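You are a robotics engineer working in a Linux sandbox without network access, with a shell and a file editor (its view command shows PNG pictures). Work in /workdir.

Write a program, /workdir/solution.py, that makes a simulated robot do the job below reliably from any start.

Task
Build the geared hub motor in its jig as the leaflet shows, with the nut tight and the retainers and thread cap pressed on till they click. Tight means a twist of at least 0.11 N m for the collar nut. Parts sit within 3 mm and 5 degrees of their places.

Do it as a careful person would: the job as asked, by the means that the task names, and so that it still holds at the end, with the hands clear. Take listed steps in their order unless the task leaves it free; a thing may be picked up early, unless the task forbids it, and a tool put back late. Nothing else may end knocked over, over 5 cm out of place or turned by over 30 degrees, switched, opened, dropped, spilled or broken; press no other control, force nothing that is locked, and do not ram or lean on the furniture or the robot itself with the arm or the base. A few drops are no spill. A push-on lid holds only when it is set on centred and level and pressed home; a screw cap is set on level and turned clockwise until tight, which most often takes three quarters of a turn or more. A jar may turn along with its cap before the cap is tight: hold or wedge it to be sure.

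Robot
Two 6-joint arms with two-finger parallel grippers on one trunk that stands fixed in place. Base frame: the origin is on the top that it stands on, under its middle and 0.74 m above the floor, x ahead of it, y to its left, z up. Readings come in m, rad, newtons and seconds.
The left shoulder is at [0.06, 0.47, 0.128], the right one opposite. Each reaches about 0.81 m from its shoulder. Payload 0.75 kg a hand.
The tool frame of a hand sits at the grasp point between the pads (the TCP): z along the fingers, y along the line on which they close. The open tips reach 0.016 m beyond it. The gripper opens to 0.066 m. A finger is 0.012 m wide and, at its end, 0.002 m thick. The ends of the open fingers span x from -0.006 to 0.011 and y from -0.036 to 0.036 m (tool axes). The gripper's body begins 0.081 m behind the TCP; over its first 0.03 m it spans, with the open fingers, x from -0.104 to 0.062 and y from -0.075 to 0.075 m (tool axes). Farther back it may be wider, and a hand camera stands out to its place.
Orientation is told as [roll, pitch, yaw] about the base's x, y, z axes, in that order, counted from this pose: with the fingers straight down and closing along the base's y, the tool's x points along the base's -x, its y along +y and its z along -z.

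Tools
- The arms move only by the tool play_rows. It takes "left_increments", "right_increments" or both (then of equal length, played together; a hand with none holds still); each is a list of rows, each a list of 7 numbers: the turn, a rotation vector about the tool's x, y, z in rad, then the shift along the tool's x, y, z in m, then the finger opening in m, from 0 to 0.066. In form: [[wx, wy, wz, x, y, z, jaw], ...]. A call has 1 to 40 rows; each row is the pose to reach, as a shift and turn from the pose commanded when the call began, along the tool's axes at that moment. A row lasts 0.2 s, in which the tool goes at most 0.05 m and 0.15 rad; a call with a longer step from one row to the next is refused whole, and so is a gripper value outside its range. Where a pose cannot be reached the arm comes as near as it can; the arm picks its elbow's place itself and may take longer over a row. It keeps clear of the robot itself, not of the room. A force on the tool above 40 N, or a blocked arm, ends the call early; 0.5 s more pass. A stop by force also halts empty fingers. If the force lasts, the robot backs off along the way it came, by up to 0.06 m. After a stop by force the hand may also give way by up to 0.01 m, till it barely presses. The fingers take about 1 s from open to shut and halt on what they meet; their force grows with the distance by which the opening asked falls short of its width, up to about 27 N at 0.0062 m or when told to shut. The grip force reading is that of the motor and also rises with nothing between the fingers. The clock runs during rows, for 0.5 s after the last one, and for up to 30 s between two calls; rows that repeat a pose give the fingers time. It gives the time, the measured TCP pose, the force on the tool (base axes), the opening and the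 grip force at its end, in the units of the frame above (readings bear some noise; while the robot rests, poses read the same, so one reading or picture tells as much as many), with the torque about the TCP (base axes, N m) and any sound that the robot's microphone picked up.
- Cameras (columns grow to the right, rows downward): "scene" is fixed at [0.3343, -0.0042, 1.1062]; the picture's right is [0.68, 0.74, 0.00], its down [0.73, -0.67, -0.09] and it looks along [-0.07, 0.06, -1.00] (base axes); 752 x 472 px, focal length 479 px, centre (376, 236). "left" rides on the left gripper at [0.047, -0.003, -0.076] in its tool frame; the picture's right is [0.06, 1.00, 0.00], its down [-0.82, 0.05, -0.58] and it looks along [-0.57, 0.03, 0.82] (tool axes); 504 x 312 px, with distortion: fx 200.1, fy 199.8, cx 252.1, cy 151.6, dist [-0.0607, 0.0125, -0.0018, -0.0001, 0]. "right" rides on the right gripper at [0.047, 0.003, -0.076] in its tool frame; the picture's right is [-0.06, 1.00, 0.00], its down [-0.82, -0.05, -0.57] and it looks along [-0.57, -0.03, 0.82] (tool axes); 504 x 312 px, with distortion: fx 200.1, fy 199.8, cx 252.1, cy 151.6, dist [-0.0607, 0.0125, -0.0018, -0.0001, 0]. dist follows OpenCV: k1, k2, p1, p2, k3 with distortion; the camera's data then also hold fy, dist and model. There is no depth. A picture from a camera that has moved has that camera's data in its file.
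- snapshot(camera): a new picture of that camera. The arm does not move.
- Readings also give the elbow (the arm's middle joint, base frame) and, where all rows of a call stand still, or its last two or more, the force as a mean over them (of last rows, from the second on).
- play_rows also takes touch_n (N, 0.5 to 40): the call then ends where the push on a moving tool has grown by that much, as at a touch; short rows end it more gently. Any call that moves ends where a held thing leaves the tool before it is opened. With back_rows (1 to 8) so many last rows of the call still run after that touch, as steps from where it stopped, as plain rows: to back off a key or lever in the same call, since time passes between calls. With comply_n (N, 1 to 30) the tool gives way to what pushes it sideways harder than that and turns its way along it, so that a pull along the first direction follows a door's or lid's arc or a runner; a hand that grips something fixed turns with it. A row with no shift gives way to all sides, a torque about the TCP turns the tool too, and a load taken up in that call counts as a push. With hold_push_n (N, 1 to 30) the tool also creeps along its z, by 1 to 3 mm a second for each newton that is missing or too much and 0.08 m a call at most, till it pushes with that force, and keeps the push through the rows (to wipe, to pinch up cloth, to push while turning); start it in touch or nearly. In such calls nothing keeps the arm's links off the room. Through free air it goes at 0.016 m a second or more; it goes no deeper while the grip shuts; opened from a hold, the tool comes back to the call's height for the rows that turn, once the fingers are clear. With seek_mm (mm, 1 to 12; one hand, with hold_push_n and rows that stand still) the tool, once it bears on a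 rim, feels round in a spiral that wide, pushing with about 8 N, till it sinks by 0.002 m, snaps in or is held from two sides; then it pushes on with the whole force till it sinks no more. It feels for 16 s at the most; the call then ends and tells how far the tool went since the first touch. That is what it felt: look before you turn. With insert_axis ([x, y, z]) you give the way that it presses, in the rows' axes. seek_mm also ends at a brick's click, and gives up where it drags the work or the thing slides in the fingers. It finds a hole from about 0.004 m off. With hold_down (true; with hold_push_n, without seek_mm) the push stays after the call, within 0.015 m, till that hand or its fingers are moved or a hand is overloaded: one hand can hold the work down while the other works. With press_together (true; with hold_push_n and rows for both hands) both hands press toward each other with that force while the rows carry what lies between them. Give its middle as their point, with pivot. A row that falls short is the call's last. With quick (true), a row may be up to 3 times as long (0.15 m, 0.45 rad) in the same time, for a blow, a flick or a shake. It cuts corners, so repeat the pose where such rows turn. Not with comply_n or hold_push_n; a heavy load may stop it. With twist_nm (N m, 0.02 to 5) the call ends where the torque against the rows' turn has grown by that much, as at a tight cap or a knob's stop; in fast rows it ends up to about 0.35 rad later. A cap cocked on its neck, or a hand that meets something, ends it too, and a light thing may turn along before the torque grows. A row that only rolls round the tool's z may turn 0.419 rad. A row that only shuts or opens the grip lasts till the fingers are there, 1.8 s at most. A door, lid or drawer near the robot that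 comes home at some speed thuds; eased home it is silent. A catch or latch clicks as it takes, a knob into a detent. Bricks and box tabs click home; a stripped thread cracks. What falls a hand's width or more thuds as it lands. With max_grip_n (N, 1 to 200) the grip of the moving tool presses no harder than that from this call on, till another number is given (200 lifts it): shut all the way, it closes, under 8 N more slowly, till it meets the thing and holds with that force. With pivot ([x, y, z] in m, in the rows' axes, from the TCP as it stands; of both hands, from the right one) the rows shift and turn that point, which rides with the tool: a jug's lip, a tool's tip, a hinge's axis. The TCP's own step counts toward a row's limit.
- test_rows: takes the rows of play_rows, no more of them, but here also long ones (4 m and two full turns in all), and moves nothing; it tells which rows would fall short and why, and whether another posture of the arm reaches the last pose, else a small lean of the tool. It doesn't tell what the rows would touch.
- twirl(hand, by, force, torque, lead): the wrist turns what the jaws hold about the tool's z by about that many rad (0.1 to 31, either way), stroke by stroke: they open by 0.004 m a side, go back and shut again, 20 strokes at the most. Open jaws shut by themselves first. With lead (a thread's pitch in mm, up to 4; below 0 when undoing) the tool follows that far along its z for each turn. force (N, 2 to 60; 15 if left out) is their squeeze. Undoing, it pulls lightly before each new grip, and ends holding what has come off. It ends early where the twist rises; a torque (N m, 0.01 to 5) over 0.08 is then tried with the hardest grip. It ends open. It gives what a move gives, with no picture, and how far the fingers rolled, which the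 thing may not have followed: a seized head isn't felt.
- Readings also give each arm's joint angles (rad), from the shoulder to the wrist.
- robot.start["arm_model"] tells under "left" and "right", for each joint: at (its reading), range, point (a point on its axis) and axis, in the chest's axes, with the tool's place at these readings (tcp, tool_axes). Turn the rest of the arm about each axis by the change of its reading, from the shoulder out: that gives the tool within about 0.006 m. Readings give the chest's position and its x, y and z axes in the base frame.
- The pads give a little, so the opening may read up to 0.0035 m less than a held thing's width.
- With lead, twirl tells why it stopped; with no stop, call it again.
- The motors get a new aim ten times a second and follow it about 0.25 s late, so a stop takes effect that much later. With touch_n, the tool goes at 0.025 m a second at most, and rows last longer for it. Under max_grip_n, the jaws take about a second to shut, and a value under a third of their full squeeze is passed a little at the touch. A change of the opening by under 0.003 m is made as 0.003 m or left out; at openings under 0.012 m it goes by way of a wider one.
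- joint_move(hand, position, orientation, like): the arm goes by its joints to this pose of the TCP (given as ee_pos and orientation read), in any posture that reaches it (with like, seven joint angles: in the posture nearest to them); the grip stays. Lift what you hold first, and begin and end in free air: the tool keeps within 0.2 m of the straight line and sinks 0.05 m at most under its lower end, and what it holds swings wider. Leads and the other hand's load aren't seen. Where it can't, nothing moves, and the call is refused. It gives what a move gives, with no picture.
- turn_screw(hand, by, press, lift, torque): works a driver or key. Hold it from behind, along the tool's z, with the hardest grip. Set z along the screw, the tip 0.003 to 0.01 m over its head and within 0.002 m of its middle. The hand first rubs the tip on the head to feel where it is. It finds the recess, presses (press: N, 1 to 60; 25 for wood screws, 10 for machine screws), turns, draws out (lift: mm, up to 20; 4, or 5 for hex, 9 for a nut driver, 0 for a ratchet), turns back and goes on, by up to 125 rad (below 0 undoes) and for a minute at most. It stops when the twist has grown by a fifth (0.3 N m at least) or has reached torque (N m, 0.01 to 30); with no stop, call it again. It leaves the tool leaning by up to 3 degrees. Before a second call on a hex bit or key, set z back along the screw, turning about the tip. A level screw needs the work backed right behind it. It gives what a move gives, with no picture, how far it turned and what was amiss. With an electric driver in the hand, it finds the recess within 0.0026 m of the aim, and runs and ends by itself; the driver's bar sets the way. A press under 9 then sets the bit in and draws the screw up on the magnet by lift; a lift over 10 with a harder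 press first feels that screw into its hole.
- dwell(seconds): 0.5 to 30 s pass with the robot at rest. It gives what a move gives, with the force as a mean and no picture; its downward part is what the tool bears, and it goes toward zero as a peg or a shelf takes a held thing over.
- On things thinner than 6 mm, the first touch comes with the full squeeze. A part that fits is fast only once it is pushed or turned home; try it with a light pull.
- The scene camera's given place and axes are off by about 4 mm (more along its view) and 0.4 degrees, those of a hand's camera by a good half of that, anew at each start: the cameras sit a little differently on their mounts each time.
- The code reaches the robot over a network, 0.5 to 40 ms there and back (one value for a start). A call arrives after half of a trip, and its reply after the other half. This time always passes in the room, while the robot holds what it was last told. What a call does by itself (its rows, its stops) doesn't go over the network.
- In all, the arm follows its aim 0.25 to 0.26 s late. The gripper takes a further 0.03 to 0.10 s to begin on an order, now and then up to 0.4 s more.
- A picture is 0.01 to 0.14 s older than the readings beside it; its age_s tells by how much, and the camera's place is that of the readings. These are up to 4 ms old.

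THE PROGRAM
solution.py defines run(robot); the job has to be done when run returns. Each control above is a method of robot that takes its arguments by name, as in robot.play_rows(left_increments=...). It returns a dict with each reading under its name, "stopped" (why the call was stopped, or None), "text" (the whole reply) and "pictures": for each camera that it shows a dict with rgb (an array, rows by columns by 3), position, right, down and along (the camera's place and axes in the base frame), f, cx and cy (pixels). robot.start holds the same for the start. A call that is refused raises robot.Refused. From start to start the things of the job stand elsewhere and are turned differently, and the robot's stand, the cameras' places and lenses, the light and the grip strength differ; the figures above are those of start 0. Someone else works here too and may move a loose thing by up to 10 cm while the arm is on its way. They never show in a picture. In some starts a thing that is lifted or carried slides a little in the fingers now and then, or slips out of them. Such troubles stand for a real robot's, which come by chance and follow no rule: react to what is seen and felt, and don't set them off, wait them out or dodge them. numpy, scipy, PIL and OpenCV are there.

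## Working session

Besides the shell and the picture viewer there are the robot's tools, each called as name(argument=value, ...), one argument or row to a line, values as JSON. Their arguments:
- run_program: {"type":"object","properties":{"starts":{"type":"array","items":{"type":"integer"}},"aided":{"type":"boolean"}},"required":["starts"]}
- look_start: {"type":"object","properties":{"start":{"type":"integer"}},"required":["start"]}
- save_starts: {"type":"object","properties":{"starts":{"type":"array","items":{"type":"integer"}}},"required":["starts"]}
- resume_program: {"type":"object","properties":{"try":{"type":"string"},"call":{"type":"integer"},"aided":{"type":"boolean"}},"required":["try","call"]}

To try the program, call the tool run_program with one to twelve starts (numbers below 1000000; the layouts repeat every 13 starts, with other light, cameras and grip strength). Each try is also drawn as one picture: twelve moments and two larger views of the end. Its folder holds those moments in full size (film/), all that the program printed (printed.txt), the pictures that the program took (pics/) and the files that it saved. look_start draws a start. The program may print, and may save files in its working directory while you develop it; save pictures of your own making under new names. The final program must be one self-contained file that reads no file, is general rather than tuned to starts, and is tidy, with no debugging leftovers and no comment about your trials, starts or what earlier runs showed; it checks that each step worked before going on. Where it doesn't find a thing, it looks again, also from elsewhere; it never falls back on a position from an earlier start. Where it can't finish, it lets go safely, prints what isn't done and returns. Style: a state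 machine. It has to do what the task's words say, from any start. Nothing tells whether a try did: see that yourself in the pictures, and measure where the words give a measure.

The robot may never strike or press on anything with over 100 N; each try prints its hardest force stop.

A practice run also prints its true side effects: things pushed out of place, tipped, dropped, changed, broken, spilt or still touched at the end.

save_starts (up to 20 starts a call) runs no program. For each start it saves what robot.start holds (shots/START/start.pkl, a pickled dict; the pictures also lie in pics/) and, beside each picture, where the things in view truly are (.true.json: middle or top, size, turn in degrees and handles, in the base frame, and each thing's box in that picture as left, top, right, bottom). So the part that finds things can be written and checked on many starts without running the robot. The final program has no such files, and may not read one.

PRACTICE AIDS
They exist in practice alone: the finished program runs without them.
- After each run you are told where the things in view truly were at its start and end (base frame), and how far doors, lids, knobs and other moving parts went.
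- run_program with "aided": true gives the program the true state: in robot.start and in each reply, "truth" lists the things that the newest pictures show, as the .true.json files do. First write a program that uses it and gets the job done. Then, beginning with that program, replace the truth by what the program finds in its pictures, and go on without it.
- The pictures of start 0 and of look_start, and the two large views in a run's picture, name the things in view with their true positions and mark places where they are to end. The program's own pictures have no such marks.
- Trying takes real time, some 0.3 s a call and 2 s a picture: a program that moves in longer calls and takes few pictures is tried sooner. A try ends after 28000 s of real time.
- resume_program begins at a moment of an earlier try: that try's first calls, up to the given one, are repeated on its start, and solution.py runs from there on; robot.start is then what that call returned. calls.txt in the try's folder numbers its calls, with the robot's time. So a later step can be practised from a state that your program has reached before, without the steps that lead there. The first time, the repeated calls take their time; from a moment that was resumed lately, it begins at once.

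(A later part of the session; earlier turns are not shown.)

```bash
cd /workdir && sed -n '/^CHOOSE 0/,/^PRESS 1 .*/p' runs/044_start4/log.txt | cut -c1-150 | head -90; sed -n '/^PRESS 1/,$p' runs/044_start4/log.txt | cut -c1-150 | head -50
```

```text
CHOOSE 0 drive cover call 66 t 0 real 217
  plan right m4.5 at [ 319. -218.    0.] lean -0 twist 1 -> 3
REACH 0 drive cover call 66 t 0 real 217
    look right #68 n54 jump [0.35 0.12 0.36] left [-0.    0.    0.11]
    fit drive cover s0.60 n225 at [ 319.3 -217.5    0. ] d [-0.1  0.2  0. ] [0. 0. 0.] tilt 0.0 ERR [0.3 0.1 0. ] tilt 0
GRASP 0 drive cover call 69 t 0 real 236
      70 tip [-0.8  0.4 24.4] F [0.9 1.  1.3] T 0.02 w 61.0 
      71 tip [-0.3 -0.1 11.5] F [0.2 1.2 1.5] T 0.00 w 61.0 
      72 tip [-0.2 -0.4 10.6] F [-1.1  0.6  3.8] T -0.02 w 41.4 
    look right #73 n9 jump [ 0.21  0.1  -0.  ] left [ 0.07  0.03 -0.01]
    fit drive cover s0.59 n184 at [ 319.4 -217.4    0. ] d [0.1 0.1 0. ] [0. 0. 0.] tilt 0.0 ERR [0.5 0.2 0. ] tilt 0
      74 part [ 108.7 -207.3   37. ] tilt 0.4 F [ 0.3 -0.6 -4. ] T 0.01 w 41.4 
CARRY 0 drive cover call 74 t 214 real 242
    look right #75 n11 jump [-0.   -0.14 -0.04] left [-0.01 -0.07 -0.03]
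    fit drive cover s0.60 n184 at [ 318.6 -218.    36.9] d [ 0.2  0.1 -0.1] [ 0.4 -0.5 -0. ] tilt 0.2 ERR [ 0.7 -0.4 -0.1] tilt 0
    fit drive cover s0.60 n184 at [ 318.6 -218.    36.8] d [ 0.2  0.1 -0.1] [ 0.4 -0.5 -0. ] tilt 0.2 ERR [ 0.7 -0.4 -0.2] tilt 0
ALIGN 0 drive cover call 77 t 220 real 250
    look right #78 n127 jump [ 0.07 -0.23 -0.07] left [ 0.02 -0.07 -0.  ]
    fit drive cover s0.62 n184 at [210.1 -11.3  55.9] d [0.1 0.  0.3] [ 0.9 -0.1 -0. ] tilt 1.0 ERR [ 0.2 -0.2  0.9] tilt 0
    fit drive cover s0.62 n184 at [210.  -11.3  55.9] d [0.1 0.  0.3] [ 1.  -0.1 -0. ] tilt 1.0 ERR [ 0.2 -0.2  0.9] tilt 0
      79 part [-0.  -0.9 47.8] tilt 0.2 F [-1.  -3.2 -2. ] T 0.02 w 41.4 
      80 part [-0.1 -0.1 47.5] tilt 0.2 F [-0.7 -1.7 -1.5] T -0.01 w 41.4 
INSERT 0 drive cover call 80 t 222 real 254
      81 part [-0.3  0.7 42.8] tilt 0.1 F [0.3 2.  0.4] T 0.01 w 41.4 
      82 part [-0.5  0.3 40.4] tilt 0.1 F [-0.2 -1.9  3. ] T 0.02 w 41.4 
      83 part [-0.5  0.3 40.4] tilt 0.1 F [-1.1 -0.4  3.3] T 0.01 w 41.4 
RELEASE 0 drive cover call 83 t 225 real 257
      84 part [-0.3  0.3 40.5] tilt 0.1 F [-0.3 -1.7 -0.5] T 0.02 w 41.4 
      85 tip [ 0.  -0.5 51. ] F [-0.5 -3.5 -1. ] T -0.01 w 61.4 
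      86 tip [ 0.9  1.2 65.4] F [ 0.3 -0.1 -2.5] T 0.01 w 61.4 
CHECK 0 drive cover call 86 t 228 real 259
    look right #88 n115 jump [ 0.07 -0.18  0.1 ] left [ 0.01 -0.07  0.07]
    look right #90 n88 jump [-0.09  0.08 -0.09] left [-0.01  0.04 -0.04]
    fit drive cover s0.57 n476 at [210.6 -10.   40.4] d [-0.2  0.1  0. ] [-0. -0.  0.] tilt 0.0 ERR [-0.2  0.3  0.4] tilt 0
CHOOSE 1 bearing call 90 t 0 real 266
  plan right m4.3 at [ 227. -151.    0.] lean -0 twist -2 -> 3
REACH 1 bearing call 90 t 0 real 267
    look right #92 n59 jump [ 0.1   0.04 -0.09] left [ 0.06  0.04 -0.06]
    fit bearing s0.89 n144 at [ 226.5 -151.     0. ] d [-0.  0.  0.] [0. 0. 0.] tilt 0.0 ERR [0.3 0.3 0. ] tilt 0
GRASP 1 bearing call 93 t 0 real 270
      94 tip [-0.5 -0.5 14.6] F [0.5 0.8 2.1] T 0.01 w 46.0 
      95 tip [-0.   0.2  2.4] F [1.2 0.9 2.1] T 0.02 w 46.0 
      96 tip [-0.4 -0.6  1. ] F [1.4 1.8 3.9] T 0.01 w 30.8 
    look right #97 n45 jump [ 0.02  0.18 -0.01] left [ 0.01  0.1  -0.02]
    fit bearing s0.88 n124 at [ 226.3 -151.1    0. ] d [-0.2 -0.1  0. ] [0. 0. 0.] tilt 0.0 ERR [0.1 0.2 0. ] tilt 0
      98 part [ -56.6 -131.2   40.8] tilt 0.1 F [ 0.6  0.2 -4. ] T -0.02 w 30.8 
CARRY 1 bearing call 98 t 244 real 275
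    look right #99 n42 jump [-0.04  0.03 -0.1 ] left [-0.03  0.02 -0.08]
    fit bearing s0.83 n124 at [ 226.  -152.    40.9] d [-0.1 -0.1  0.1] [-0.6  0.3 -0. ] tilt 0.8 ERR [-0.2  0.3 -0.1] tilt 0
    fit bearing s0.83 n123 at [ 226.  -152.2   41.2] d [-0.1 -0.2  0.3] [-0.9  0.3 -0. ] tilt 1.0 ERR [-0.2  0.2  0.2] tilt 0
ALIGN 1 bearing call 101 t 249 real 282
    look right #102 n120 jump [ 0.1  -0.09 -0.08] left [ 0.08 -0.06 -0.05]
    fit bearing s0.74 n124 at [209.8 -10.3  70.4] d [0.1 0.1 0. ] [ 0.4 -0.2 -0. ] tilt 0.7 ERR [-0.1 -0.1  0.4] tilt 1
    fit bearing s0.74 n124 at [209.8 -10.3  70.3] d [ 0.1  0.2 -0.1] [ 0.6 -0.2 -0. ] tilt 0.8 ERR [-0.1 -0.   0.3] tilt 1
      103 part [-0.4  0.5 62.9] tilt 0.1 F [-1.4 -4.  -0.5] T 0.01 w 30.8 
      104 part [-0.5  0.1 63. ] tilt 0.2 F [-0.6 -3.  -1.6] T -0.01 w 30.8 
      105 part [-0.6 -0.4 62.9] tilt 0.2 F [-1.2 -4.  -1. ] T 0.00 w 30.8 
      106 part [-0.4 -0.3 63.1] tilt 0.2 F [-1.1 -4.2 -0.8] T -0.01 w 30.8 
      107 part [-0.4 -0.3 63.1] tilt 0.2 F [-1.3 -4.7 -1.2] T -0.02 w 30.8 
      108 part [-0.4  0.5 63. ] tilt 0.0 F [-0.8 -1.2 -0.7] T -0.02 w 30.8 
      109 part [ 0.3  0.3 63.2] tilt 0.1 F [-0.3 -0.1  0. ] T 0.01 w 30.8 
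INSERT 1 bearing call 109 t 255 real 289
      110 part [ 1.3  0.8 57.2] tilt 0.1 F [-1.  -0.1  6.6] T -0.02 w 30.8 
      111 part [ 1.   0.8 56.9] tilt 0.1 F [1.7 4.4 5. ] T -0.03 w 30.8 
RELEASE 1 bearing call 111 t 257 real 293
      112 part [ 1.   0.7 56.9] tilt 0.1 F [-1.5 -3.1  1.3] T -0.01 w 30.8 
      113 tip [ 0.1 -0.5 58. ] F [-0.7 -3.1 -0.2] T 0.01 w 45.8 
      114 tip [ 0.1 -0.8 66.4] F [-0.6 -0.1 -2. ] T -0.03 w 45.8 
CHECK 1 bearing call 114 t 260 real 297
    look right #116 n122 jump [-0.06  0.08  0.16] left [-0.03  0.04  0.11]
    look right #118 n111 jump [-0.26  0.25 -0.07] left [-0.12  0.16 -0.04]
    fit bearing s0.62 n288 at [210.2 -10.3  52.7] d [-0.4 -0.4  2.7] [ 2.5 -1.4 -0. ] tilt 2.9 ERR [-0.7 -0.2 -0.3] tilt 11
PRESS 1 bearing call 118 t 0 real 304
PRESS 1 bearing call 118 t 0 real 304
      119 tip [ 0.5 -0.5 78.4] F [-2.8 -4.7 -0.6] T 0.02 w 19.4 
    look right #120 n100 jump [-0.01 -0.   -0.03] left [-0.01 -0.01 -0.03]
      121 tip [ 0.3  0.2 70.5] F [0.3 0.9 1.7] T 0.01 w 19.4 
      122 tip [ 0.1 -0.2 66.4] F [-0.6  1.4  1. ] T 0.02 w 19.4 
      123 tip [ 0.1 -0.3 63.7] F [1.5 2.9 8.9] T -0.07 w 19.4 
      124 tip [ 0.1 -0.4 63.6] F [ 3.5  5.8 11.6] T 0.02 w 19.6 
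      125 tip [-0.1 -0.7 63.4] F [ 0.9  1.8 11.8] T 0.05 w 19.4 
      126 tip [-0.8 -1.5 62.9] F [ 0.2  1.1 17.8] T 0.01 w 19.4 
      127 tip [-0.9 -1.5 62.8] F [ 1.4  2.4 22.9] T -0.03 w 19.4 
      128 tip [-0.9 -1.5 62.7] F [ 1.6  3.2 24. ] T 0.06 w 19.4 
      129 tip [-1.  -1.4 62.7] F [ 0.6  1.1 28.2] T -0.02 w 19.4 
      130 tip [-0.6 -1.6 63.1] F [-0.5 -2.   5.3] T 0.00 w 19.4 
      131 tip [-0.7 -0.2 75.9] F [ 0.2  2.4 -1.1] T 0.01 w 19.4 
CHECK 1 bearing call 131 t 282 real 322
    look right #133 n120 jump [-0.15  0.04  0.1 ] left [-0.1   0.02  0.08]
    look right #135 n98 jump [-0.17  0.18 -0.21] left [-0.09  0.14 -0.16]
    fit bearing s0.64 n288 at [210.3 -10.3  52.7] d [-0.3 -0.4 -0.4] [ 2.3 -0.9  0. ] tilt 2.5 ERR [-0.6 -0.2 -0.3] tilt 11
PRESS 1 bearing call 135 t 0 real 328
      136 tip [-1.6 -0.7 77.5] F [-1.8 -4.3 -0.5] T -0.01 w 19.6 
    look right #137 n90 jump [-0.01 -0.04  0.14] left [ 0.01 -0.04  0.12]
      138 tip [-0.8 -1.7 68.9] F [-0.9 -1.   2.1] T 0.00 w 19.6 
      139 tip [-0.1  0.7 67.2] F [1.5 5.3 0. ] T 0.04 w 19.6 
      140 tip [-0.6 -1.  66.9] F [-1.1  0.6 -1.1] T -0.04 w 19.6 
      141 tip [ 0.6 -0.5 66.8] F [-0.6 -1.2  0.3] T -0.02 w 19.6 
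      142 tip [-0.7  0.4 66.9] F [ 1.   1.5 -0.7] T 0.01 w 19.6 
      143 tip [ 0.6 -1.7 66.8] F [-0.3 -2.8 -1.2] T -0.01 w 19.6 
      144 tip [ 0.6 -0.9 67.2] F [-0.7 -1.8 -0.8] T -0.01 w 19.6 
      145 tip [-0.   0.7 63.6] F [ 1.4  0.4 10.6] T -0.03 w 19.6 
      146 tip [-0.2  0.5 63.5] F [-0.3  0.9  8.8] T -0.01 w 19.6 
      147 tip [-0.5 -0.6 63.2] F [ 1.3  2.7 11.2] T 0.03 w 19.6 
      148 tip [-0.9 -1.7 62.9] F [ 0.8  1.4 17.2] T 0.06 w 19.6 
      149 tip [-0.9 -1.6 62.9] F [ 1.3  3.1 22. ] T 0.05 w 19.6 
      150 tip [-1.  -1.6 62.8] F [ 0.3  3.9 28.8] T 0.05 w 19.6 
      151 tip [-1.1 -1.6 62.7] F [-1.  -1.9 30.1] T 0.05 w 19.6 
      152 tip [-0.6 -1.8 63.2] F [-0.2 -2.4  2.3] T 0.02 w 19.6 
  SETBACK the right arm was stopped: stopped in row 3 (right hand): the force on the tool passed its limit at 43 N (the readings are from after the st
RECOVER 1 bearing call 152 t 306 real 349
      153 tip [  0.4   1.6 105. ] F [ 0.   0.5 -2.5] T -0.01 w 19.6 
CHECK 1 bearing call 153 t 307 real 351
    look right #155 n118 jump [-0.02 -0.09  0.02] left [-0.04 -0.07  0.02]
    look right #157 n121 jump [-0.09  0.08 -0.18] left [-0.05  0.07 -0.15]
    fit bearing s0.70 n288 at [210.4 -10.4  52.6] d [-0.3 -0.4 -0.2] [ 2.8 -0.6 -0. ] tilt 2.9 ERR [-0.5 -0.3 -0.4] tilt 11
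PRESS 1 bearing call 157 t 0 real 358
      158 tip [ 0.2 -0.4 78.3] F [-1.5 -5.6 -0.6] T 0.00 w 19.4 
    look right #159 n109 jump [ 0.03  0.09 -0.16] left [ 0.03  0.07 -0.14]
      160 tip [-0.8 -1.2 66.2] F [-1.6 -1.5  0.8] T 0.04 w 19.4 
      161 tip [ 0.8 -0.1 66.1] F [-1.   0.7  1.3] T -0.02 w 19.4 
      162 tip [ 0.1 -1.2 66. ] F [-0.5  0.3  0.1] T 0.02 w 19.4 
      163 tip [-0.5 -1.2 66.2] F [-1.3 -2.2 -1.7] T 0.05 w 19.4 
```

```bash
cd /workdir && sed -n '/^CHOOSE 1/,/^SEARCH 8/p' runs/044_start0/log.txt | grep -v "^      \|    look" | cut -c1-150 | awk '{k=$0; if (k!=p) print; p=k}' | head -150
```

```text
CHOOSE 1 bearing call 91 t 0 real 279
  plan right m4.2 at [ 156. -111.    0.] lean -0 twist -15 -> -3
REACH 1 bearing call 91 t 0 real 280
    fit bearing s0.88 n144 at [ 155.6 -111.3    0. ] d [-0.1 -0.1  0. ] [0. 0. 0.] tilt 0.0 ERR [0.1 0.2 0. ] tilt 0
GRASP 1 bearing call 94 t 0 real 285
    fit bearing s0.89 n124 at [ 155.3 -111.1    0. ] d [-0.4  0.2  0. ] [0. 0. 0.] tilt 0.0 ERR [-0.3 -0.6  0. ] tilt 0
CARRY 1 bearing call 102 t 254 real 291
    fit bearing s0.81 n124 at [ 154.7 -111.9   40.2] d [ 0.  -0.1  0.2] [-0.1 -0.   0. ] tilt 0.0 ERR [ 0.2 -0.4  0.2] tilt 0
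    fit bearing s0.81 n124 at [ 154.6 -112.1   40.5] d [-0.1 -0.3  0.5] [-0.7  0.3  0. ] tilt 0.7 ERR [ 0.1 -0.5  0.5] tilt 0
ALIGN 1 bearing call 105 t 258 real 298
    fit bearing s0.74 n124 at [167.8  40.7  70.5] d [ 0.  -0.   0.1] [-0.  -0.1  0. ] tilt 0.3 ERR [0.  0.2 0.5] tilt 0
    fit bearing s0.74 n124 at [167.8  40.6  70.6] d [ 0.  -0.1  0.2] [-0.2 -0.1  0. ] tilt 0.3 ERR [-0.   0.1  0.6] tilt 0
INSERT 1 bearing call 110 t 262 real 303
RELEASE 1 bearing call 112 t 264 real 306
CHECK 1 bearing call 115 t 268 real 311
    fit bearing s0.70 n288 at [167.6  38.9  55.7] d [ 0.1 -1.1 -0.7] [-0.1  0.1 -0. ] tilt 0.1 ERR [-0.1  0.4 -0.3] tilt 0
PRESS 1 bearing call 119 t 0 real 318
CHECK 1 bearing call 130 t 288 real 337
    fit bearing s0.86 n288 at [167.3  38.8  49.6] d [-0.2 -1.1 -0.4] [-0.2  0.5  0. ] tilt 0.5 ERR [-0.4  0.4 -0.4] tilt 0
CHOOSE 2 axle call 134 t 0 real 343
  plan right m4.1 at [  64. -236.    8.] lean 20 twist 2 -> 12
REACH 2 axle call 134 t 0 real 343
    fit axle s0.84 n239 at [  64.2 -236.2    8. ] d [ 0.1 -0.2  0. ] [-0.1  0.1 -0. ] tilt 0.1 ERR [-0.2 -0.2 -0. ] tilt 0
GRASP 2 axle call 137 t 0 real 348
    fit axle s0.86 n206 at [  64.3 -236.5    8. ] d [ 0.1 -0.2  0. ] [-0.2 -0.2 -0. ] tilt 0.4 ERR [-0.5 -0.2 -0. ] tilt 0
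CARRY 2 axle call 146 t 309 real 356
    fit axle s0.89 n205 at [  64.4 -237.5   45.3] d [-0.2  2.1 -0.1] [0.7 0.1 0. ] tilt 0.2 ERR [-0.1 -0.4  0.3] tilt 0
    fit axle s0.90 n204 at [  64.4 -237.6   44.9] d [-0.2  1.9 -0.5] [0.5 0.1 0. ] tilt 0.3 ERR [-0.1 -0.2 -0.1] tilt 0
ALIGN 2 axle call 149 t 315 real 364
    fit axle s0.85 n203 at [166.8  38.6  66.5] d [-0.3 -0.1 -0.3] [0.1 0.1 0. ] tilt 0.8 ERR [-0.6  0.2  0.5] tilt 1
    fit axle s0.88 n205 at [166.8  38.6  65.8] d [-0.2 -0.  -1. ] [-0.1  0.   0. ] tilt 0.9 ERR [-0.6  0.6 -0.2] tilt 1
INSERT 2 axle call 153 t 318 real 368
RELEASE 2 axle call 162 t 327 real 383
CHECK 2 axle call 165 t 331 real 388
    fit axle s0.83 n468 at [167.6  39.6  11.8] d [ 0.3  0.7 -0.2] [ 0.1 -0.1  0. ] tilt 0.1 ERR [-0.3 -0.  -0.2] tilt 0
CHOOSE 3 carrier call 169 t 0 real 395
  plan right m4.0 at [ 294. -278.    0.] lean 40 twist 155 -> -15
REACH 3 carrier call 169 t 0 real 395
    fit carrier s0.71 n279 at [ 294.9 -278.     0. ] d [ 0.5 -0.   0. ] [0.  0.  1.6] tilt 0.0 ERR [ 0.5 -0.3  0. ] tilt 0
GRASP 3 carrier call 172 t 0 real 402
    fit carrier s0.66 n196 at [ 295.1 -278.1    0. ] d [ 0.2 -0.1  0. ] [ 0.   0.  -0.2] tilt 0.0 ERR [ 0.7 -0.4  0. ] tilt 0
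CARRY 3 carrier call 177 t 351 real 408
    fit carrier s0.72 n197 at [ 296.6 -278.    37.6] d [-0.2  0.1 -0.1] [0.1 0.6 0.2] tilt 0.5 ERR [ 0.4 -0.3  0.6] tilt 0
ALIGN 3 carrier call 180 t 363 real 422
    fit carrier s0.64 n212 at [166.2  36.1 204. ] d [-0.1 -0.2 -2.7] [-0.3  0.1  1. ] tilt 0.7 ERR [-0.5 -0.2  1. ] tilt 1
    fit carrier s0.67 n212 at [166.2  36.3 203.8] d [-0.  -0.  -2.9] [-0.3  0.1  0.2] tilt 0.7 ERR [-0.4  0.   0.8] tilt 1
INSERT 3 carrier call 182 t 364 real 425
RELEASE 3 carrier call 201 t 385 real 486
CHECK 3 carrier call 204 t 390 real 495
    fit axle s0.75 n278 at [167.7  39.4  12. ] d [ 0.1 -0.2  0. ] [-1.3  0.6 -0. ] tilt 1.3 ERR [-0.3 -0.2 -0. ] tilt 1
    fit carrier s0.67 n579 at [167.9  40.5  63. ] d [-0.2  0.1  0. ] [ 0.8  0.5 -1.1] tilt 1.1 ERR [-0.5 -0.8  0. ] tilt 1
CHOOSE 4 gear call 208 t 0 real 502
  plan right m3.3 at [ 101. -346.    0.] lean -30 twist 3 -> 149
REACH 4 gear call 208 t 0 real 503
    fit gear s0.56 n144 at [ 100.4 -345.7    0. ] d [-0.1 -0.1  0. ] [0. 0. 0.] tilt 0.0 ERR [-0.4 -0.1  0. ] tilt 0
GRASP 4 gear call 211 t 0 real 507
    fit gear s0.58 n133 at [  99.9 -345.8    0. ] d [-0.6 -0.   0. ] [0. 0. 0.] tilt 0.0 ERR [ 0.  -0.1  0. ] tilt 0
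CARRY 4 gear call 217 t 409 real 513
    fit gear s0.55 n133 at [ 100.  -344.1   42. ] d [ 0.   0.1 -0.2] [ 0.7 -0.2 -0. ] tilt 1.1 ERR [0.2 0.5 0. ] tilt 0
    fit gear s0.61 n132 at [  99.4 -346.4   42.6] d [-0.6 -2.2  0.4] [-11.4   3.    0. ] tilt 11.4 ERR [-0.1 -0.6  0.4] tilt 0
ALIGN 4 gear call 221 t 421 real 527
    fit gear s0.61 n133 at [160.3  10.9 104.2] d [-0.1 -0.1 -0.1] [-0.4  0.4  0. ] tilt 0.4 ERR [ 0.4 -0.5  0.2] tilt 1
    fit gear s0.62 n132 at [161.7  12.4 104.3] d [ 1.3  1.4 -0. ] [ 7.1 -6.6  0. ] tilt 10.0 ERR [1.1 0.2 0.2] tilt 1
INSERT 4 gear call 224 t 423 real 531
RELEASE 4 gear call 229 t 428 real 543
CHECK 4 gear call 232 t 432 real 554
    fit axle s0.74 n272 at [167.8  39.1  12. ] d [ 0.1 -0.3  0. ] [ 0.7 -0.6  0. ] tilt 0.5 ERR [-0.2 -0.6 -0. ] tilt 0
    fit carrier s0.55 n789 at [167.9  40.6  63. ] d [0.4 1.  0. ] [-0.  -0.   0.2] tilt 0.9 ERR [-0.  -0.1  0. ] tilt 0
    fit gear s0.51 n288 at [161.2  11.3  73.1] d [ 0.1  0.1 -0.4] [ 0.3 -0.2 -0. ] tilt 1.3 ERR [ 0.2 -0.3  0.1] tilt 0
CHOOSE 5 gear call 236 t 0 real 565
  plan right m3.7 at [ 157. -186.    0.] lean 30 twist 154 -> -79
REACH 5 gear call 236 t 0 real 565
    fit gear s0.53 n144 at [ 157.6 -186.4    0. ] d [ 0.1 -0.   0. ] [0. 0. 0.] tilt 0.0 ERR [0.6 0.  0. ] tilt 0
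GRASP 5 gear call 240 t 0 real 574
    fit gear s0.52 n129 at [ 157.2 -186.2    0. ] d [-0.4  0.2  0. ] [0. 0. 0.] tilt 0.0 ERR [0.2 0.3 0. ] tilt 0
CARRY 5 gear call 247 t 463 real 581
    fit gear s0.62 n129 at [ 157.7 -186.3   40. ] d [-0.4 -0.3  0.2] [-1.4  1.6 -0.1] tilt 1.9 ERR [-0.1 -0.7  0. ] tilt 0
    fit gear s0.63 n130 at [ 157.2 -186.8   39.6] d [-1.  -0.8 -0.3] [-1.8  1.9 -0.1] tilt 2.5 ERR [-0.6 -1.2 -0.4] tilt 0
ALIGN 5 gear call 251 t 478 real 599
    fit gear s0.70 n129 at [147.   62.4  98.2] d [-0.2  0.  -0.3] [ 0.2  1.4 -0. ] tilt 0.8 ERR [ 0.4 -0.   0.2] tilt 1
    fit gear s0.67 n132 at [147.7  62.4  97.8] d [ 0.4  0.  -0.7] [ 0.2  0.9 -0. ] tilt 0.7 ERR [ 1.  -0.  -0.2] tilt 1
INSERT 5 gear call 257 t 482 real 605
RELEASE 5 gear call 262 t 486 real 616
CHECK 5 gear call 265 t 489 real 621
    fit axle s0.79 n272 at [168.  39.  12.] d [ 0.2 -0.1  0. ] [ 0.1 -0.1  0. ] tilt 0.5 ERR [-0.1 -0.8 -0. ] tilt 0
    fit carrier s0.57 n947 at [168.   40.3  63. ] d [-0.  -0.2  0. ] [ 0.  -0.  -1.4] tilt 1.1 ERR [-0.  -0.5  0. ] tilt 0
    fit gear s0.55 n232 at [146.3  61.3  73.2] d [-0.   0.2  0.1] [ 0.3  0.2 -0. ] tilt 1.3 ERR [-0.4 -0.1  0.2] tilt 0
CHOOSE 6 gear call 269 t 0 real 628
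  plan right m3.7 at [ 198. -254.    0.] lean 30 twist -163 -> 75
REACH 6 gear call 269 t 0 real 628
    fit gear s0.50 n144 at [ 197.7 -253.8    0. ] d [0.1 0.1 0. ] [0. 0. 0.] tilt 0.0 ERR [0.4 0.4 0. ] tilt 0
GRASP 6 gear call 273 t 0 real 637
    fit gear s0.57 n132 at [ 198.  -253.9    0. ] d [ 0.3 -0.1  0. ] [0. 0. 0.] tilt 0.0 ERR [0.7 0.3 0. ] tilt 0
CARRY 6 gear call 283 t 518 real 646
    fit gear s0.67 n132 at [ 198.1 -254.2   40.1] d [-0.1 -0.4  0.1] [-1.6  0.4 -0. ] tilt 1.5 ERR [-0.2  0.2  0.1] tilt 0
    fit gear s0.65 n133 at [ 198.  -254.6   39.8] d [-0.3 -0.8 -0.1] [-1.9  0.5 -0. ] tilt 1.7 ERR [-0.3 -0.2 -0.2] tilt 0
ALIGN 6 gear call 287 t 533 real 664
    fit gear s0.67 n132 at [196.   49.7  99.5] d [ 0.1 -0.  -0.2] [-0.4 -0.7 -0. ] tilt 1.3 ERR [0.2 0.1 0.5] tilt 2
    fit gear s0.67 n133 at [195.6  49.9  99.2] d [-0.3  0.2 -0.5] [-0.3 -0.4 -0. ] tilt 1.0 ERR [-0.2  0.3  0.2] tilt 2
INSERT 6 gear call 291 t 536 real 669
RELEASE 6 gear call 296 t 541 real 681
CHECK 6 gear call 299 t 544 real 687
    fit axle s0.70 n273 at [167.9  39.1  12. ] d [-0.1  0.1  0. ] [-0.   0.2  0. ] tilt 0.4 ERR [ 0.1 -0.7 -0. ] tilt 0
    fit carrier s0.53 n1125 at [168.   40.1  63. ] d [-0.1 -0.3  0. ] [0.  0.  3.4] tilt 0.9 ERR [ 0.1 -0.6  0. ] tilt 0
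    fit gear s0.57 n223 at [196.3  49.8  73.3] d [0.  0.  0.1] [-0.3  0.1 -0. ] tilt 0.6 ERR [-0.4  0.1  0.3] tilt 0
CHOOSE 7 retainer call 303 t 0 real 694
  plan left m3.9 at [229. 178.   0.] lean 20 twist -75 -> -74
REACH 7 retainer call 303 t 0 real 695
    fit retainer s0.89 n45 at [229.7 178.1   0. ] d [0.3 0.4 0. ] [0. 0. 0.] tilt 0.0 ERR [-39.5  54.1  -0.5] tilt 0
GRASP 7 retainer call 307 t 0 real 706
    fit retainer s0.71 n19 at [229.7 178.3   0. ] d [-0.   0.2  0. ] [0. 0. 0.] tilt 0.0 ERR [-39.6  54.3  -0.5] tilt 0
CARRY 7 retainer call 312 t 571 real 712
    fit retainer s0.65 n20 at [228.8 178.1  37.7] d [ 0.  0. -0.] [ 1.1 -1.1 -0. ] tilt 1.3 ERR [-40.5  54.   37.2] tilt 0
    fit retainer s0.71 n20 at [227.5 176.9  36. ] d [-1.3 -1.3 -1.7] [-0.1  0.1  0. ] tilt 0.6 ERR [-41.7  52.9  35.5] tilt 0
ALIGN 7 retainer call 315 t 576 real 719
    fit retainer s0.60 n20 at [195.7  48.5 103.2] d [ 0.1  0.  -0. ] [ 1.1 -1.6 -0. ] tilt 2.7 ERR [-73.7 -75.7 102.7] tilt 0
    fit retainer s0.69 n20 at [194.8  47.8 102. ] d [-0.9 -0.6 -1.2] [ 1.2 -1.9 -0. ] tilt 3.0 ERR [-74.7 -76.3 101.5] tilt 0
INSERT 7 retainer call 323 t 582 real 727
RELEASE 7 retainer call 326 t 585 real 736
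CHECK 7 retainer call 329 t 588 real 742
    fit axle s0.70 n273 at [168.   39.6  12. ] d [0.1 0.5 0. ] [0.3 0.2 0. ] tilt 0.2 ERR [ 0.5  0.3 -0. ] tilt 0
    fit carrier s0.49 n1037 at [168.   40.3  63. ] d [-0.3 -0.   0. ] [-0.  -0.  -3.2] tilt 1.1 ERR [0.1 0.5 0. ] tilt 0
    fit retainer s0.66 n89 at [197.1  48.2  86.1] d [ 0.4  0.1 -0.7] [-0.4 -0.1  0. ] tilt 0.8 ERR [-72.2 -75.9  85.6] tilt 0
PRESS 7 retainer call 333 t 0 real 749
CHECK 7 retainer call 346 t 614 real 800
    fit axle s0.67 n279 at [167.9  39.5  12. ] d [-0.1 -0.1  0. ] [0.5 0.7 0. ] tilt 0.9 ERR [ 0.5  0.4 -0. ] tilt 1
    fit carrier s0.42 n1005 at [168.4  39.1  63. ] d [-0.1 -0.7  0. ] [-0.  -0.  -3.4] tilt 1.6 ERR [0.7 0.1 0. ] tilt 1
    fit retainer s0.80 n89 at [198.2  45.6  84.3] d [ 0.9 -0.9 -0.2] [-0.2 -0.1  0. ] tilt 1.1 ERR [-71.1 -78.5  83.8] tilt 0
PRESS 7 retainer call 350 t 0 real 807
CHECK 7 retainer call 363 t 638 real 834
    fit axle s0.70 n272 at [167.8  39.4  12. ] d [-0.2 -0.   0. ] [-0.2  0.1  0. ] tilt 1.0 ERR [ 0.6 -0.2 -0. ] tilt 1
    fit carrier s0.43 n1013 at [168.5  39.3  63. ] d [0.1 0.1 0. ] [0.  0.  0.6] tilt 1.4 ERR [-0.2 -0.6  0. ] tilt 1
    fit retainer s0.72 n89 at [198.   45.9  84.7] d [ 1.9 -4.3  0.2] [0.1 0.1 0. ] tilt 0.7 ERR [-71.2 -78.1  84.2] tilt 0
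CHOOSE 8 retainer call 367 t 0 real 842
  plan left m4.2 at [347.  21.   0.] lean 20 twist -3 -> 16
REACH 8 retainer call 367 t 0 real 843
    fit retainer s0.76 n45 at [346.8  21.6   0. ] d [-0.   0.5  0. ] [0. 0. 0.] tilt 0.0 ERR [  77.5 -102.4   -0.5] tilt 0
GRASP 8 retainer call 370 t 0 real 850
    fit retainer s0.66 n20 at [348.   22.1   0. ] d [1.3 0.5 0. ] [0. 0. 0.] tilt 0.0 ERR [  78.8 -101.9   -0.5] tilt 0
CARRY 8 retainer call 381 t 662 real 860
    fit retainer s0.70 n20 at [348.4  21.3  37.6] d [-0.   0.  -0.1] [1.3 0.8 0. ] tilt 1.8 ERR [  79.2 -102.8   37.1] tilt 0
    fit retainer s0.70 n20 at [349.   20.2  36.5] d [ 0.6 -1.  -1.3] [1.4 0.8 0. ] tilt 1.9 ERR [  79.8 -103.9   36. ] tilt 0
ALIGN 8 retainer call 384 t 670 real 871
    fit retainer s0.60 n20 at [149.5  61.1 102.2] d [-0.   0.  -0.1] [1.  0.5 0. ] tilt 2.7 ERR [-119.7  -63.1  101.7] tilt 0
    fit retainer s0.70 n20 at [149.9  60.3 101.4] d [ 0.4 -0.7 -0.8] [1.  0.5 0. ] tilt 2.7 ERR [-119.3  -63.9  100.9] tilt 0
INSERT 8 retainer call 388 t 673 real 876
RELEASE 8 retainer call 391 t 676 real 885
CHECK 8 retainer call 394 t 679 real 892
    fit axle s0.73 n272 at [168.1  39.4  12. ] d [ 0.3 -0.   0. ] [ 0.  -0.7 -0. ] tilt 0.2 ERR [ 0.6 -0.3 -0. ] tilt 0
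    fit carrier s0.47 n961 at [168.4  39.1  63. ] d [ 0.3 -0.2  0. ] [0.  0.  4.1] tilt 1.4 ERR [0.5 0.1 0. ] tilt 0
```

```bash
cd /workdir && wc -l src/* && cat src/90_machine*
```

```text
   173 src/10_geometry.py
   241 src/20_model.py
   175 src/30_edges.py
   104 src/35_shapes.py
   106 src/37_find.py
    81 src/40_space.py
   324 src/50_arm.py
   150 src/60_job.py
   218 src/70_cell.py
   171 src/80_plan.py
   366 src/90_machine.py
  2109 total


# ---------------------------------------------------------------- the state machine

class State(enum.Enum):
    SURVEY = enum.auto()
    CHOOSE = enum.auto()
    SEARCH = enum.auto()
    REACH = enum.auto()
    GRASP = enum.auto()
    CARRY = enum.auto()
    ALIGN = enum.auto()
    INSERT = enum.auto()
    RELEASE = enum.auto()
    CHECK = enum.auto()
    PRESS = enum.auto()
    TIGHTEN = enum.auto()
    RECOVER = enum.auto()
    FINISH = enum.auto()


# How often a state may be entered for one step.
PATIENCE = {State.SURVEY: 3, State.SEARCH: 8, State.ALIGN: 24, State.INSERT: 16, State.PRESS: 4, State.TIGHTEN: 4}
USUAL_PATIENCE = 14
# What is tried, one after the other, when a part will not go in: a shift (mm) and a turn (degrees).
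NUDGES = [(0, 0, 0), (0, 0, 0), (1.5, 0, 5), (-1.5, 0, -5), (0, 1.5, 10), (0, -1.5, -10),
          (2, 2, 15), (-2, -2, -15), (2, -2, 3), (-2, 2, -3)]
SEAT_TOLERANCE, TILT_TOLERANCE = 2.2 * MM, 4 * DEG
STROKE = 240 * DEG


class Builder:
    """Takes the steps of the leaflet in their order. Each state is a method that returns the next one."""

    def __init__(self, robot):
        self.robot = robot
        self.cell = Cell(robot)
        self.planner = Planner(self.cell)
        self.state, self.done, self.trouble = State.SURVEY, 0, None
        self.begin_step()

    def begin_step(self):
        self.visits = dict.fromkeys(State, 0)
        self.plan, self.last_seen, self.fastened = None, None, False
        self.searches, self.nudges, self.height = 0, 0, 0.0
        for arm in self.cell.arms.values():
            arm.sounds.clear()

    def run(self):
        while self.state is not State.FINISH:
            self.visits[self.state] += 1
            if self.visits[self.state] > PATIENCE.get(self.state, USUAL_PATIENCE):
                self.trouble = self.trouble or f"too many tries to {self.state.name.lower()}"
                break
            try:
                self.state = getattr(self, self.state.name.lower())()
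            except (Setback, self.robot.Refused) as trouble:
                self.state, self.trouble = State.RECOVER, str(trouble)
        self.finish()

    @property
    def step(self):
        return STEPS[self.done]

    @property
    def arm(self):
        return self.plan.arm

    @property
    def part(self):
        return self.plan.part

    # ---- finding the parts

    def survey(self):
        """Look over the bench from above, then from lower down between the things, and learn the arms' errors on the way."""
        cell = self.cell
        shift = np.array([0.015, 0, 0.01]) * (self.visits[State.SURVEY] - 1)
        views = cell.sweep(HIGH_VIEWS, shift)
        cell.calibrate(views)
        cell.recount(views)
        if not {"axle", "bell", "shell"} & set(cell.missing()):
            views += cell.sweep(LOW_VIEWS, shift)
            cell.calibrate(views)
            cell.recount(views)
        return State.SURVEY if {"jig", "axle", "bell", "shell"} & set(cell.missing()) else State.CHOOSE

    def choose(self):
        if self.done == len(STEPS):
            return State.FINISH
        if self.step.kind in self.cell.missing():
            return State.SEARCH
        self.plan = self.planner.plan(self.step)
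        if self.plan is None:
            raise Setback(f"no arm can take the {self.step.kind} to its seat")
        return State.REACH

    def search(self):
        """Look for a missing part: round the place where it was last seen, then all over the bench."""
        cell, point = self.cell, self.last_seen
        self.searches += 1
        if point is not None and self.searches == 1:
            cell.take_stock(cell.sight(at_height(point, 0), 0.27, count=3), point[:2] - 0.16, point[:2] + 0.16)
        else:
            cell.take_stock(cell.sweep(LOW_VIEWS if self.searches % 2 else HIGH_VIEWS, np.array([0.005, 0, 0]) * self.searches))
        return State.CHOOSE

    def lose_part(self):
        self.trouble = f"the {self.part.kind} was not where it should be"
        self.cell.parts.remove(self.part)
        self.last_seen, self.searches, self.plan = self.part.pose.p, 0, None
        return State.SEARCH

    # ---- taking a part

    def reach(self):
        """Bring the open hand over the part, and see whether it is still there."""
        arm, part, grasp = self.arm, self.part, self.plan.grasp
        self.cell.make_way_for(arm)
        arm.jaw = opening(part.kind)
        arm.travel(grasp.moved(GRIPS[part.kind].lift * MM * (UP - at_height(grasp.R[:, 2], 0))), self.cell.posts())
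        fit = self.cell.fit_standing(part, [self.cell.look(arm)])
        if fit.support < LEAST_SUPPORT:
            return self.lose_part()
        part.pose = fit.pose
        if strides(grasp, self.plan.grasp, 5 * MM, 8 * DEG) > 1:
            return State.CHOOSE
        if not arm.may_go(self.plan.grasp):
            self.planner.barred.append(self.plan.grasp)
            return State.CHOOSE
        return State.GRASP

    def grasp(self):
        arm, part, grip, goal = self.arm, self.part, GRIPS[self.part.kind], self.plan.grasp
        above = raised(goal, part.shape.height - grip.height * MM + 6 * MM)
        arm.line(above)
        arm.settle(above, across=1 * MM, height=2 * MM)
        arm.line(goal, 0.006)
        if arm.pose.p[2] - goal.p[2] > 4.5 * MM:
            raise Setback(f"the fingers met something on their way to the {part.kind}")
        arm.settle(goal, across=0.7 * MM)
        arm.grip(0.0, grip.force)
        if not self.holding():
            raise Setback(f"the fingers did not get the {part.kind}")
        view = self.cell.look(arm)
        self.cell.follow([part], [view], standing_freedom(part.kind, 2 * MM))
        hold = (view.pose @ arm.model.fingers).inverse() @ part.pose
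        if not grip.offset:
            hold.p[1] -= hold.apply(UP * grip.height * MM)[1]
        self.plan.hold, part.status = hold, Status.HELD
        arm.line(raised(arm.pose, grip.lift * MM), 0.008)
        self.nudges = 0
        return State.CARRY

    def holding(self):
        return self.arm.jaw == 0 and abs(self.arm.width - GRIPS[self.part.kind].width * MM) < 4 * MM

    def carried(self):
        """Where the part is, as far as the hand can tell."""
        return self.arm.pose @ self.plan.hold

    def look_at_hold(self):
        """Measure how the part sits in the fingers."""
        arm, part = self.arm, self.part
        if not self.holding():
            raise Setback(f"the {part.kind} has left the fingers")
        view = self.cell.look(arm)
        hand = view.pose @ arm.model.fingers
        part.pose = hand @ self.plan.hold
        fit = self.cell.fit_held(part, hand, view)
        if fit.support > LEAST_SUPPORT:
            part.pose, self.plan.hold = fit.pose, hand.inverse() @ fit.pose
        arm.load = load_balls(part.shape, self.plan.hold)

    # ---- fitting a part

    def carry(self):
        self.look_at_hold()
        if not self.planner.turn_anew(self.plan, self.step):
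            raise Setback(f"the {self.part.kind} cannot be fitted as it is held")
        self.height = self.step.entry * MM
        self.arm.travel(self.plan.hand(self.height + HOVER), self.cell.posts(), 0.7)
        return State.ALIGN

    def nudged(self, z):
        x, y, twist = NUDGES[self.nudges % len(NUDGES)]
        return self.plan.hand(z, twist * DEG).moved(np.array([x, y, 0]) * MM)

    def align(self):
        """Bring the part level and centred just over where it has to go in."""
        arm = self.arm
        self.look_at_hold()
        near = self.nudged(self.height + 4 * MM)
        if tilt_of(self.plan.seat.inverse() @ self.carried()) > 2.5 * DEG and self.visits[State.ALIGN] % 3:
            arm.line(raised(near, 6 * MM), 0.005)
            return State.ALIGN
        arm.line(near, 0.004)
        arm.settle(near, self.plan.hold.p, height=2 * MM)
        return State.INSERT

    def insert(self):
        """Lower the part by short steps until it is down or stops."""
        step, start = self.step, self.height
        lowest = step.let_go * MM - 2.5 * MM
        for depth in itertools.chain((2 * MM, 6 * MM), itertools.count(10 * MM, 8 * MM)):
            target = max(start - depth, lowest)
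            self.arm.line(self.nudged(target), 0.003, learn=False)
            z = self.carried().p[2]
            if target == lowest or z - target > (3.5 if depth < 11 * MM else 6) * MM:
                break
        if z < step.started * MM:
            return State.RELEASE
        self.trouble = f"the {step.kind} would not go in"
        self.nudges, self.height = self.nudges + 1, min(z, step.entry * MM)
        self.arm.line(self.nudged(z + 7 * MM), 0.004, learn=False)
        return State.ALIGN

    def release(self):
        arm, part = self.arm, self.part
        part.pose = self.carried()
        arm.ease()
        part.status, arm.load = Status.FITTED, NO_LOAD
        arm.grip(opening(part.kind))
        arm.line(self.plan.hand(self.step.entry * MM + HOVER), 0.012, learn=False)
        return State.CHECK

    def check(self):
        """See how the part sits, and where the next one has to go."""
        cell, step, part = self.cell, self.step, self.part
        following = STEPS[min(self.done + 1, len(STEPS) - 1)]
        self.fastened |= any("snap" in sound for arm in cell.arms.values() for sound in arm.sounds)
        secured = self.fastened or step.fastening is Fastening.NONE
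        seat = self.plan.seat @ upright((0, 0, 0), yaw_of(part.pose) - yaw_of(self.plan.seat))
        top = min(part.top[2], seat.p[2] + part.shape.height) if part.kind == "shell" else part.top[2]
        highest = AXLE_TOP * MM if following.base == "axle" and secured else top
        middle = at_height(cell.having("jig")[0].pose.p, (top + highest) / 2)
        views = cell.sight(middle, 0.135 + max(highest - middle[2], 0), self.arm)
        left_at, part.pose = part.pose.p[2], seat
        if part.kind != "axle":
            part.pose = seat @ Pose(UP * (left_at - seat.p[2]))
            cell.follow_axle(views)
        if step.base == "carrier":
            cell.follow_carrier(views)
        guesses = [part.pose, part.pose @ Pose(UP * (step.seat * MM - part.pose.p[2]))]
        period = STOCK[part.kind][1]
        fit = best_fit(views, cell.outline_of(part), guesses,
                       freedom([1 * MM, 1 * MM, 2 * MM], [1 * DEG, 1 * DEG, min(period / 6, 5) * DEG]))
        if fit.support < LEAST_SUPPORT:
            return self.lose_part()
        part.pose = fit.pose
        proud = part.pose.p[2] - step.seat * MM
        if step.fastening is Fastening.THREAD and not secured:
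            return State.TIGHTEN
        if not secured or proud > SEAT_TOLERANCE or tilt_of(part.pose) > TILT_TOLERANCE:
            self.trouble = f"the {part.kind} would not go home"
            return State.PRESS
        part.pose = upright(at_height(part.pose.p, step.seat * MM), yaw_of(part.pose))
        if part.kind == "axle":
            part.pose = raised(fit.pose, -proud)
        self.done, self.trouble = self.done + 1, None
        self.begin_step()
        return State.CHOOSE

    def press(self):
        """Push the part home with the fingertips."""
        step, part = self.step, self.part
        floor = step.seat * MM + part.shape.height
        clear = max(part.top[2] + 0.015, step.entry * MM + HOVER)
        arm, touch, point = self.planner.prod(part, floor, clear)
        self.plan.arm = arm
        self.cell.make_way_for(arm)
        arm.jaw = GRIPS[part.kind].prod * MM
        arm.travel(raised(touch, clear - part.top[2]), self.cell.posts())
        self.cell.look(arm)
        arm.line(raised(touch, 7 * MM), 0.006)
        arm.settle(raised(touch, 4 * MM), point, across=0.6 * MM, height=2 * MM)
        arm.line(touch, 0.003, learn=False)
        most = 24 + 4 * self.visits[State.PRESS]
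        arm.shove(touch, point, floor, min(most, 33), most if step.fastening is Fastening.CLICK else 14)
        part.pose = raised(part.pose, arm.pose.apply(point)[2] - part.top[2])
        arm.line(raised(touch, clear - touch.apply(point)[2]), 0.012, learn=False)
        return State.CHECK

    def tighten(self):
        """Turn the nut down stroke by stroke with an upright hand, until the twist says that it is tight."""
        nut, seat = self.part, self.step.seat * MM
        arm = self.plan.arm = self.planner.wrench(nut)
        self.cell.make_way_for(arm)
        arm.jaw = opening("nut")
        azimuth = arm.bearing(nut.top) + STROKE / 2
        azimuth += wrap(yaw_of(nut.pose) - azimuth, 60 * DEG)
        arm.travel(hand_at(at_height(nut.top, AXLE_TOP * MM + 0.016), attitude(azimuth), NUT_AXIS), self.cell.posts())
        self.cell.follow([nut], [self.cell.look(arm)], freedom([1 * MM, 1 * MM, 0.5 * MM], [0, 0, 12 * DEG]))
        azimuth += wrap(yaw_of(nut.pose) - azimuth, 60 * DEG)
        for stroke in range(13):
            goal = hand_at(nut.pose.p + UP * 5.5 * MM, attitude(azimuth), NUT_AXIS)
            if stroke == 0:
                arm.line(goal, 0.005)
            arm.settle(goal, NUT_AXIS, across=1 * MM, height=1.2 * MM, tries=3)
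            arm.grip(0.0)
            if not self.holding():
                raise Setback("the fingers did not get the nut by its flats")
            turned = self.stroke(nut.pose.p[2] - seat > 3 * MM)
            nut.pose = upright(at_height(nut.pose.p, max(seat, nut.pose.p[2] - THREAD_PITCH * turned / (2 * np.pi))), yaw_of(nut.pose) - turned)
            arm.grip(opening("nut"))
            if self.fastened:
                break
            azimuth += wrap(yaw_of(nut.pose) - azimuth, 60 * DEG)
            arm.spin(-turned)
        arm.rise(0.035)
        return State.CHECK

    def stroke(self, running_free):
        """One clockwise stroke; the steps get shorter as the twist grows."""
        arm, turned, twist = self.arm, 0.0, 0.0
        while turned < STROKE - 1 * DEG or twist > 0.1 and turned < STROKE + 30 * DEG:
            by = (6 if twist > 0.1 else 120 if running_free else 20) * DEG
            arm.spin(by)
            turned, twist = turned + by, arm.torque[2]
            if twist > TIGHT:
                arm.play([arm.aim] * 4)
                if arm.torque[2] > TIGHT - 0.02:
                    self.fastened = True
                    arm.spin(-2 * DEG)
                    break
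        return turned

    # ---- when something goes wrong

    def recover(self):
        """Back off, and go on from what the hand has."""
        if not self.cell.bench.views or self.plan is None:
            return State.CHOOSE if self.cell.having("jig") else State.SURVEY
        arm, part = self.arm, self.part
        if part.status is Status.HELD:
            part.pose = self.carried()
            guided = np.linalg.norm(self.plan.seat.local(part.pose.p)[:2]) < 6 * MM
            if self.holding():
                arm.rise(0.008)
                self.height = min(part.pose.p[2], self.step.entry * MM)
                return State.ALIGN if guided else State.CARRY
            arm.load = NO_LOAD
            if guided:
                return State.RELEASE
            arm.rise(0.02)
            return self.lose_part()
        if arm.jaw == 0 and arm.width > 2 * MM:
            arm.grip(opening(part.kind))
        arm.rise(0.03)
        return State.CHECK if part.status is Status.FITTED else State.CHOOSE

    def finish(self):
        """Clear the hands away, and say what is not done."""
        for arm in sorted(self.cell.arms.values(), key=lambda arm: abs(arm.pose.p[1])):
            try:
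                self.cell.park(arm)
            except (Setback, self.robot.Refused) as trouble:
                print(f"The {arm.hand} arm could not be parked: {trouble}")
        if self.done < len(STEPS):
            print(f"Stopped: {self.trouble}. Not fitted: {', '.join(step.kind for step in STEPS[self.done:])}.")
        else:
            print("The hub motor is built.")


def run(robot):
    Builder(robot).run()
```

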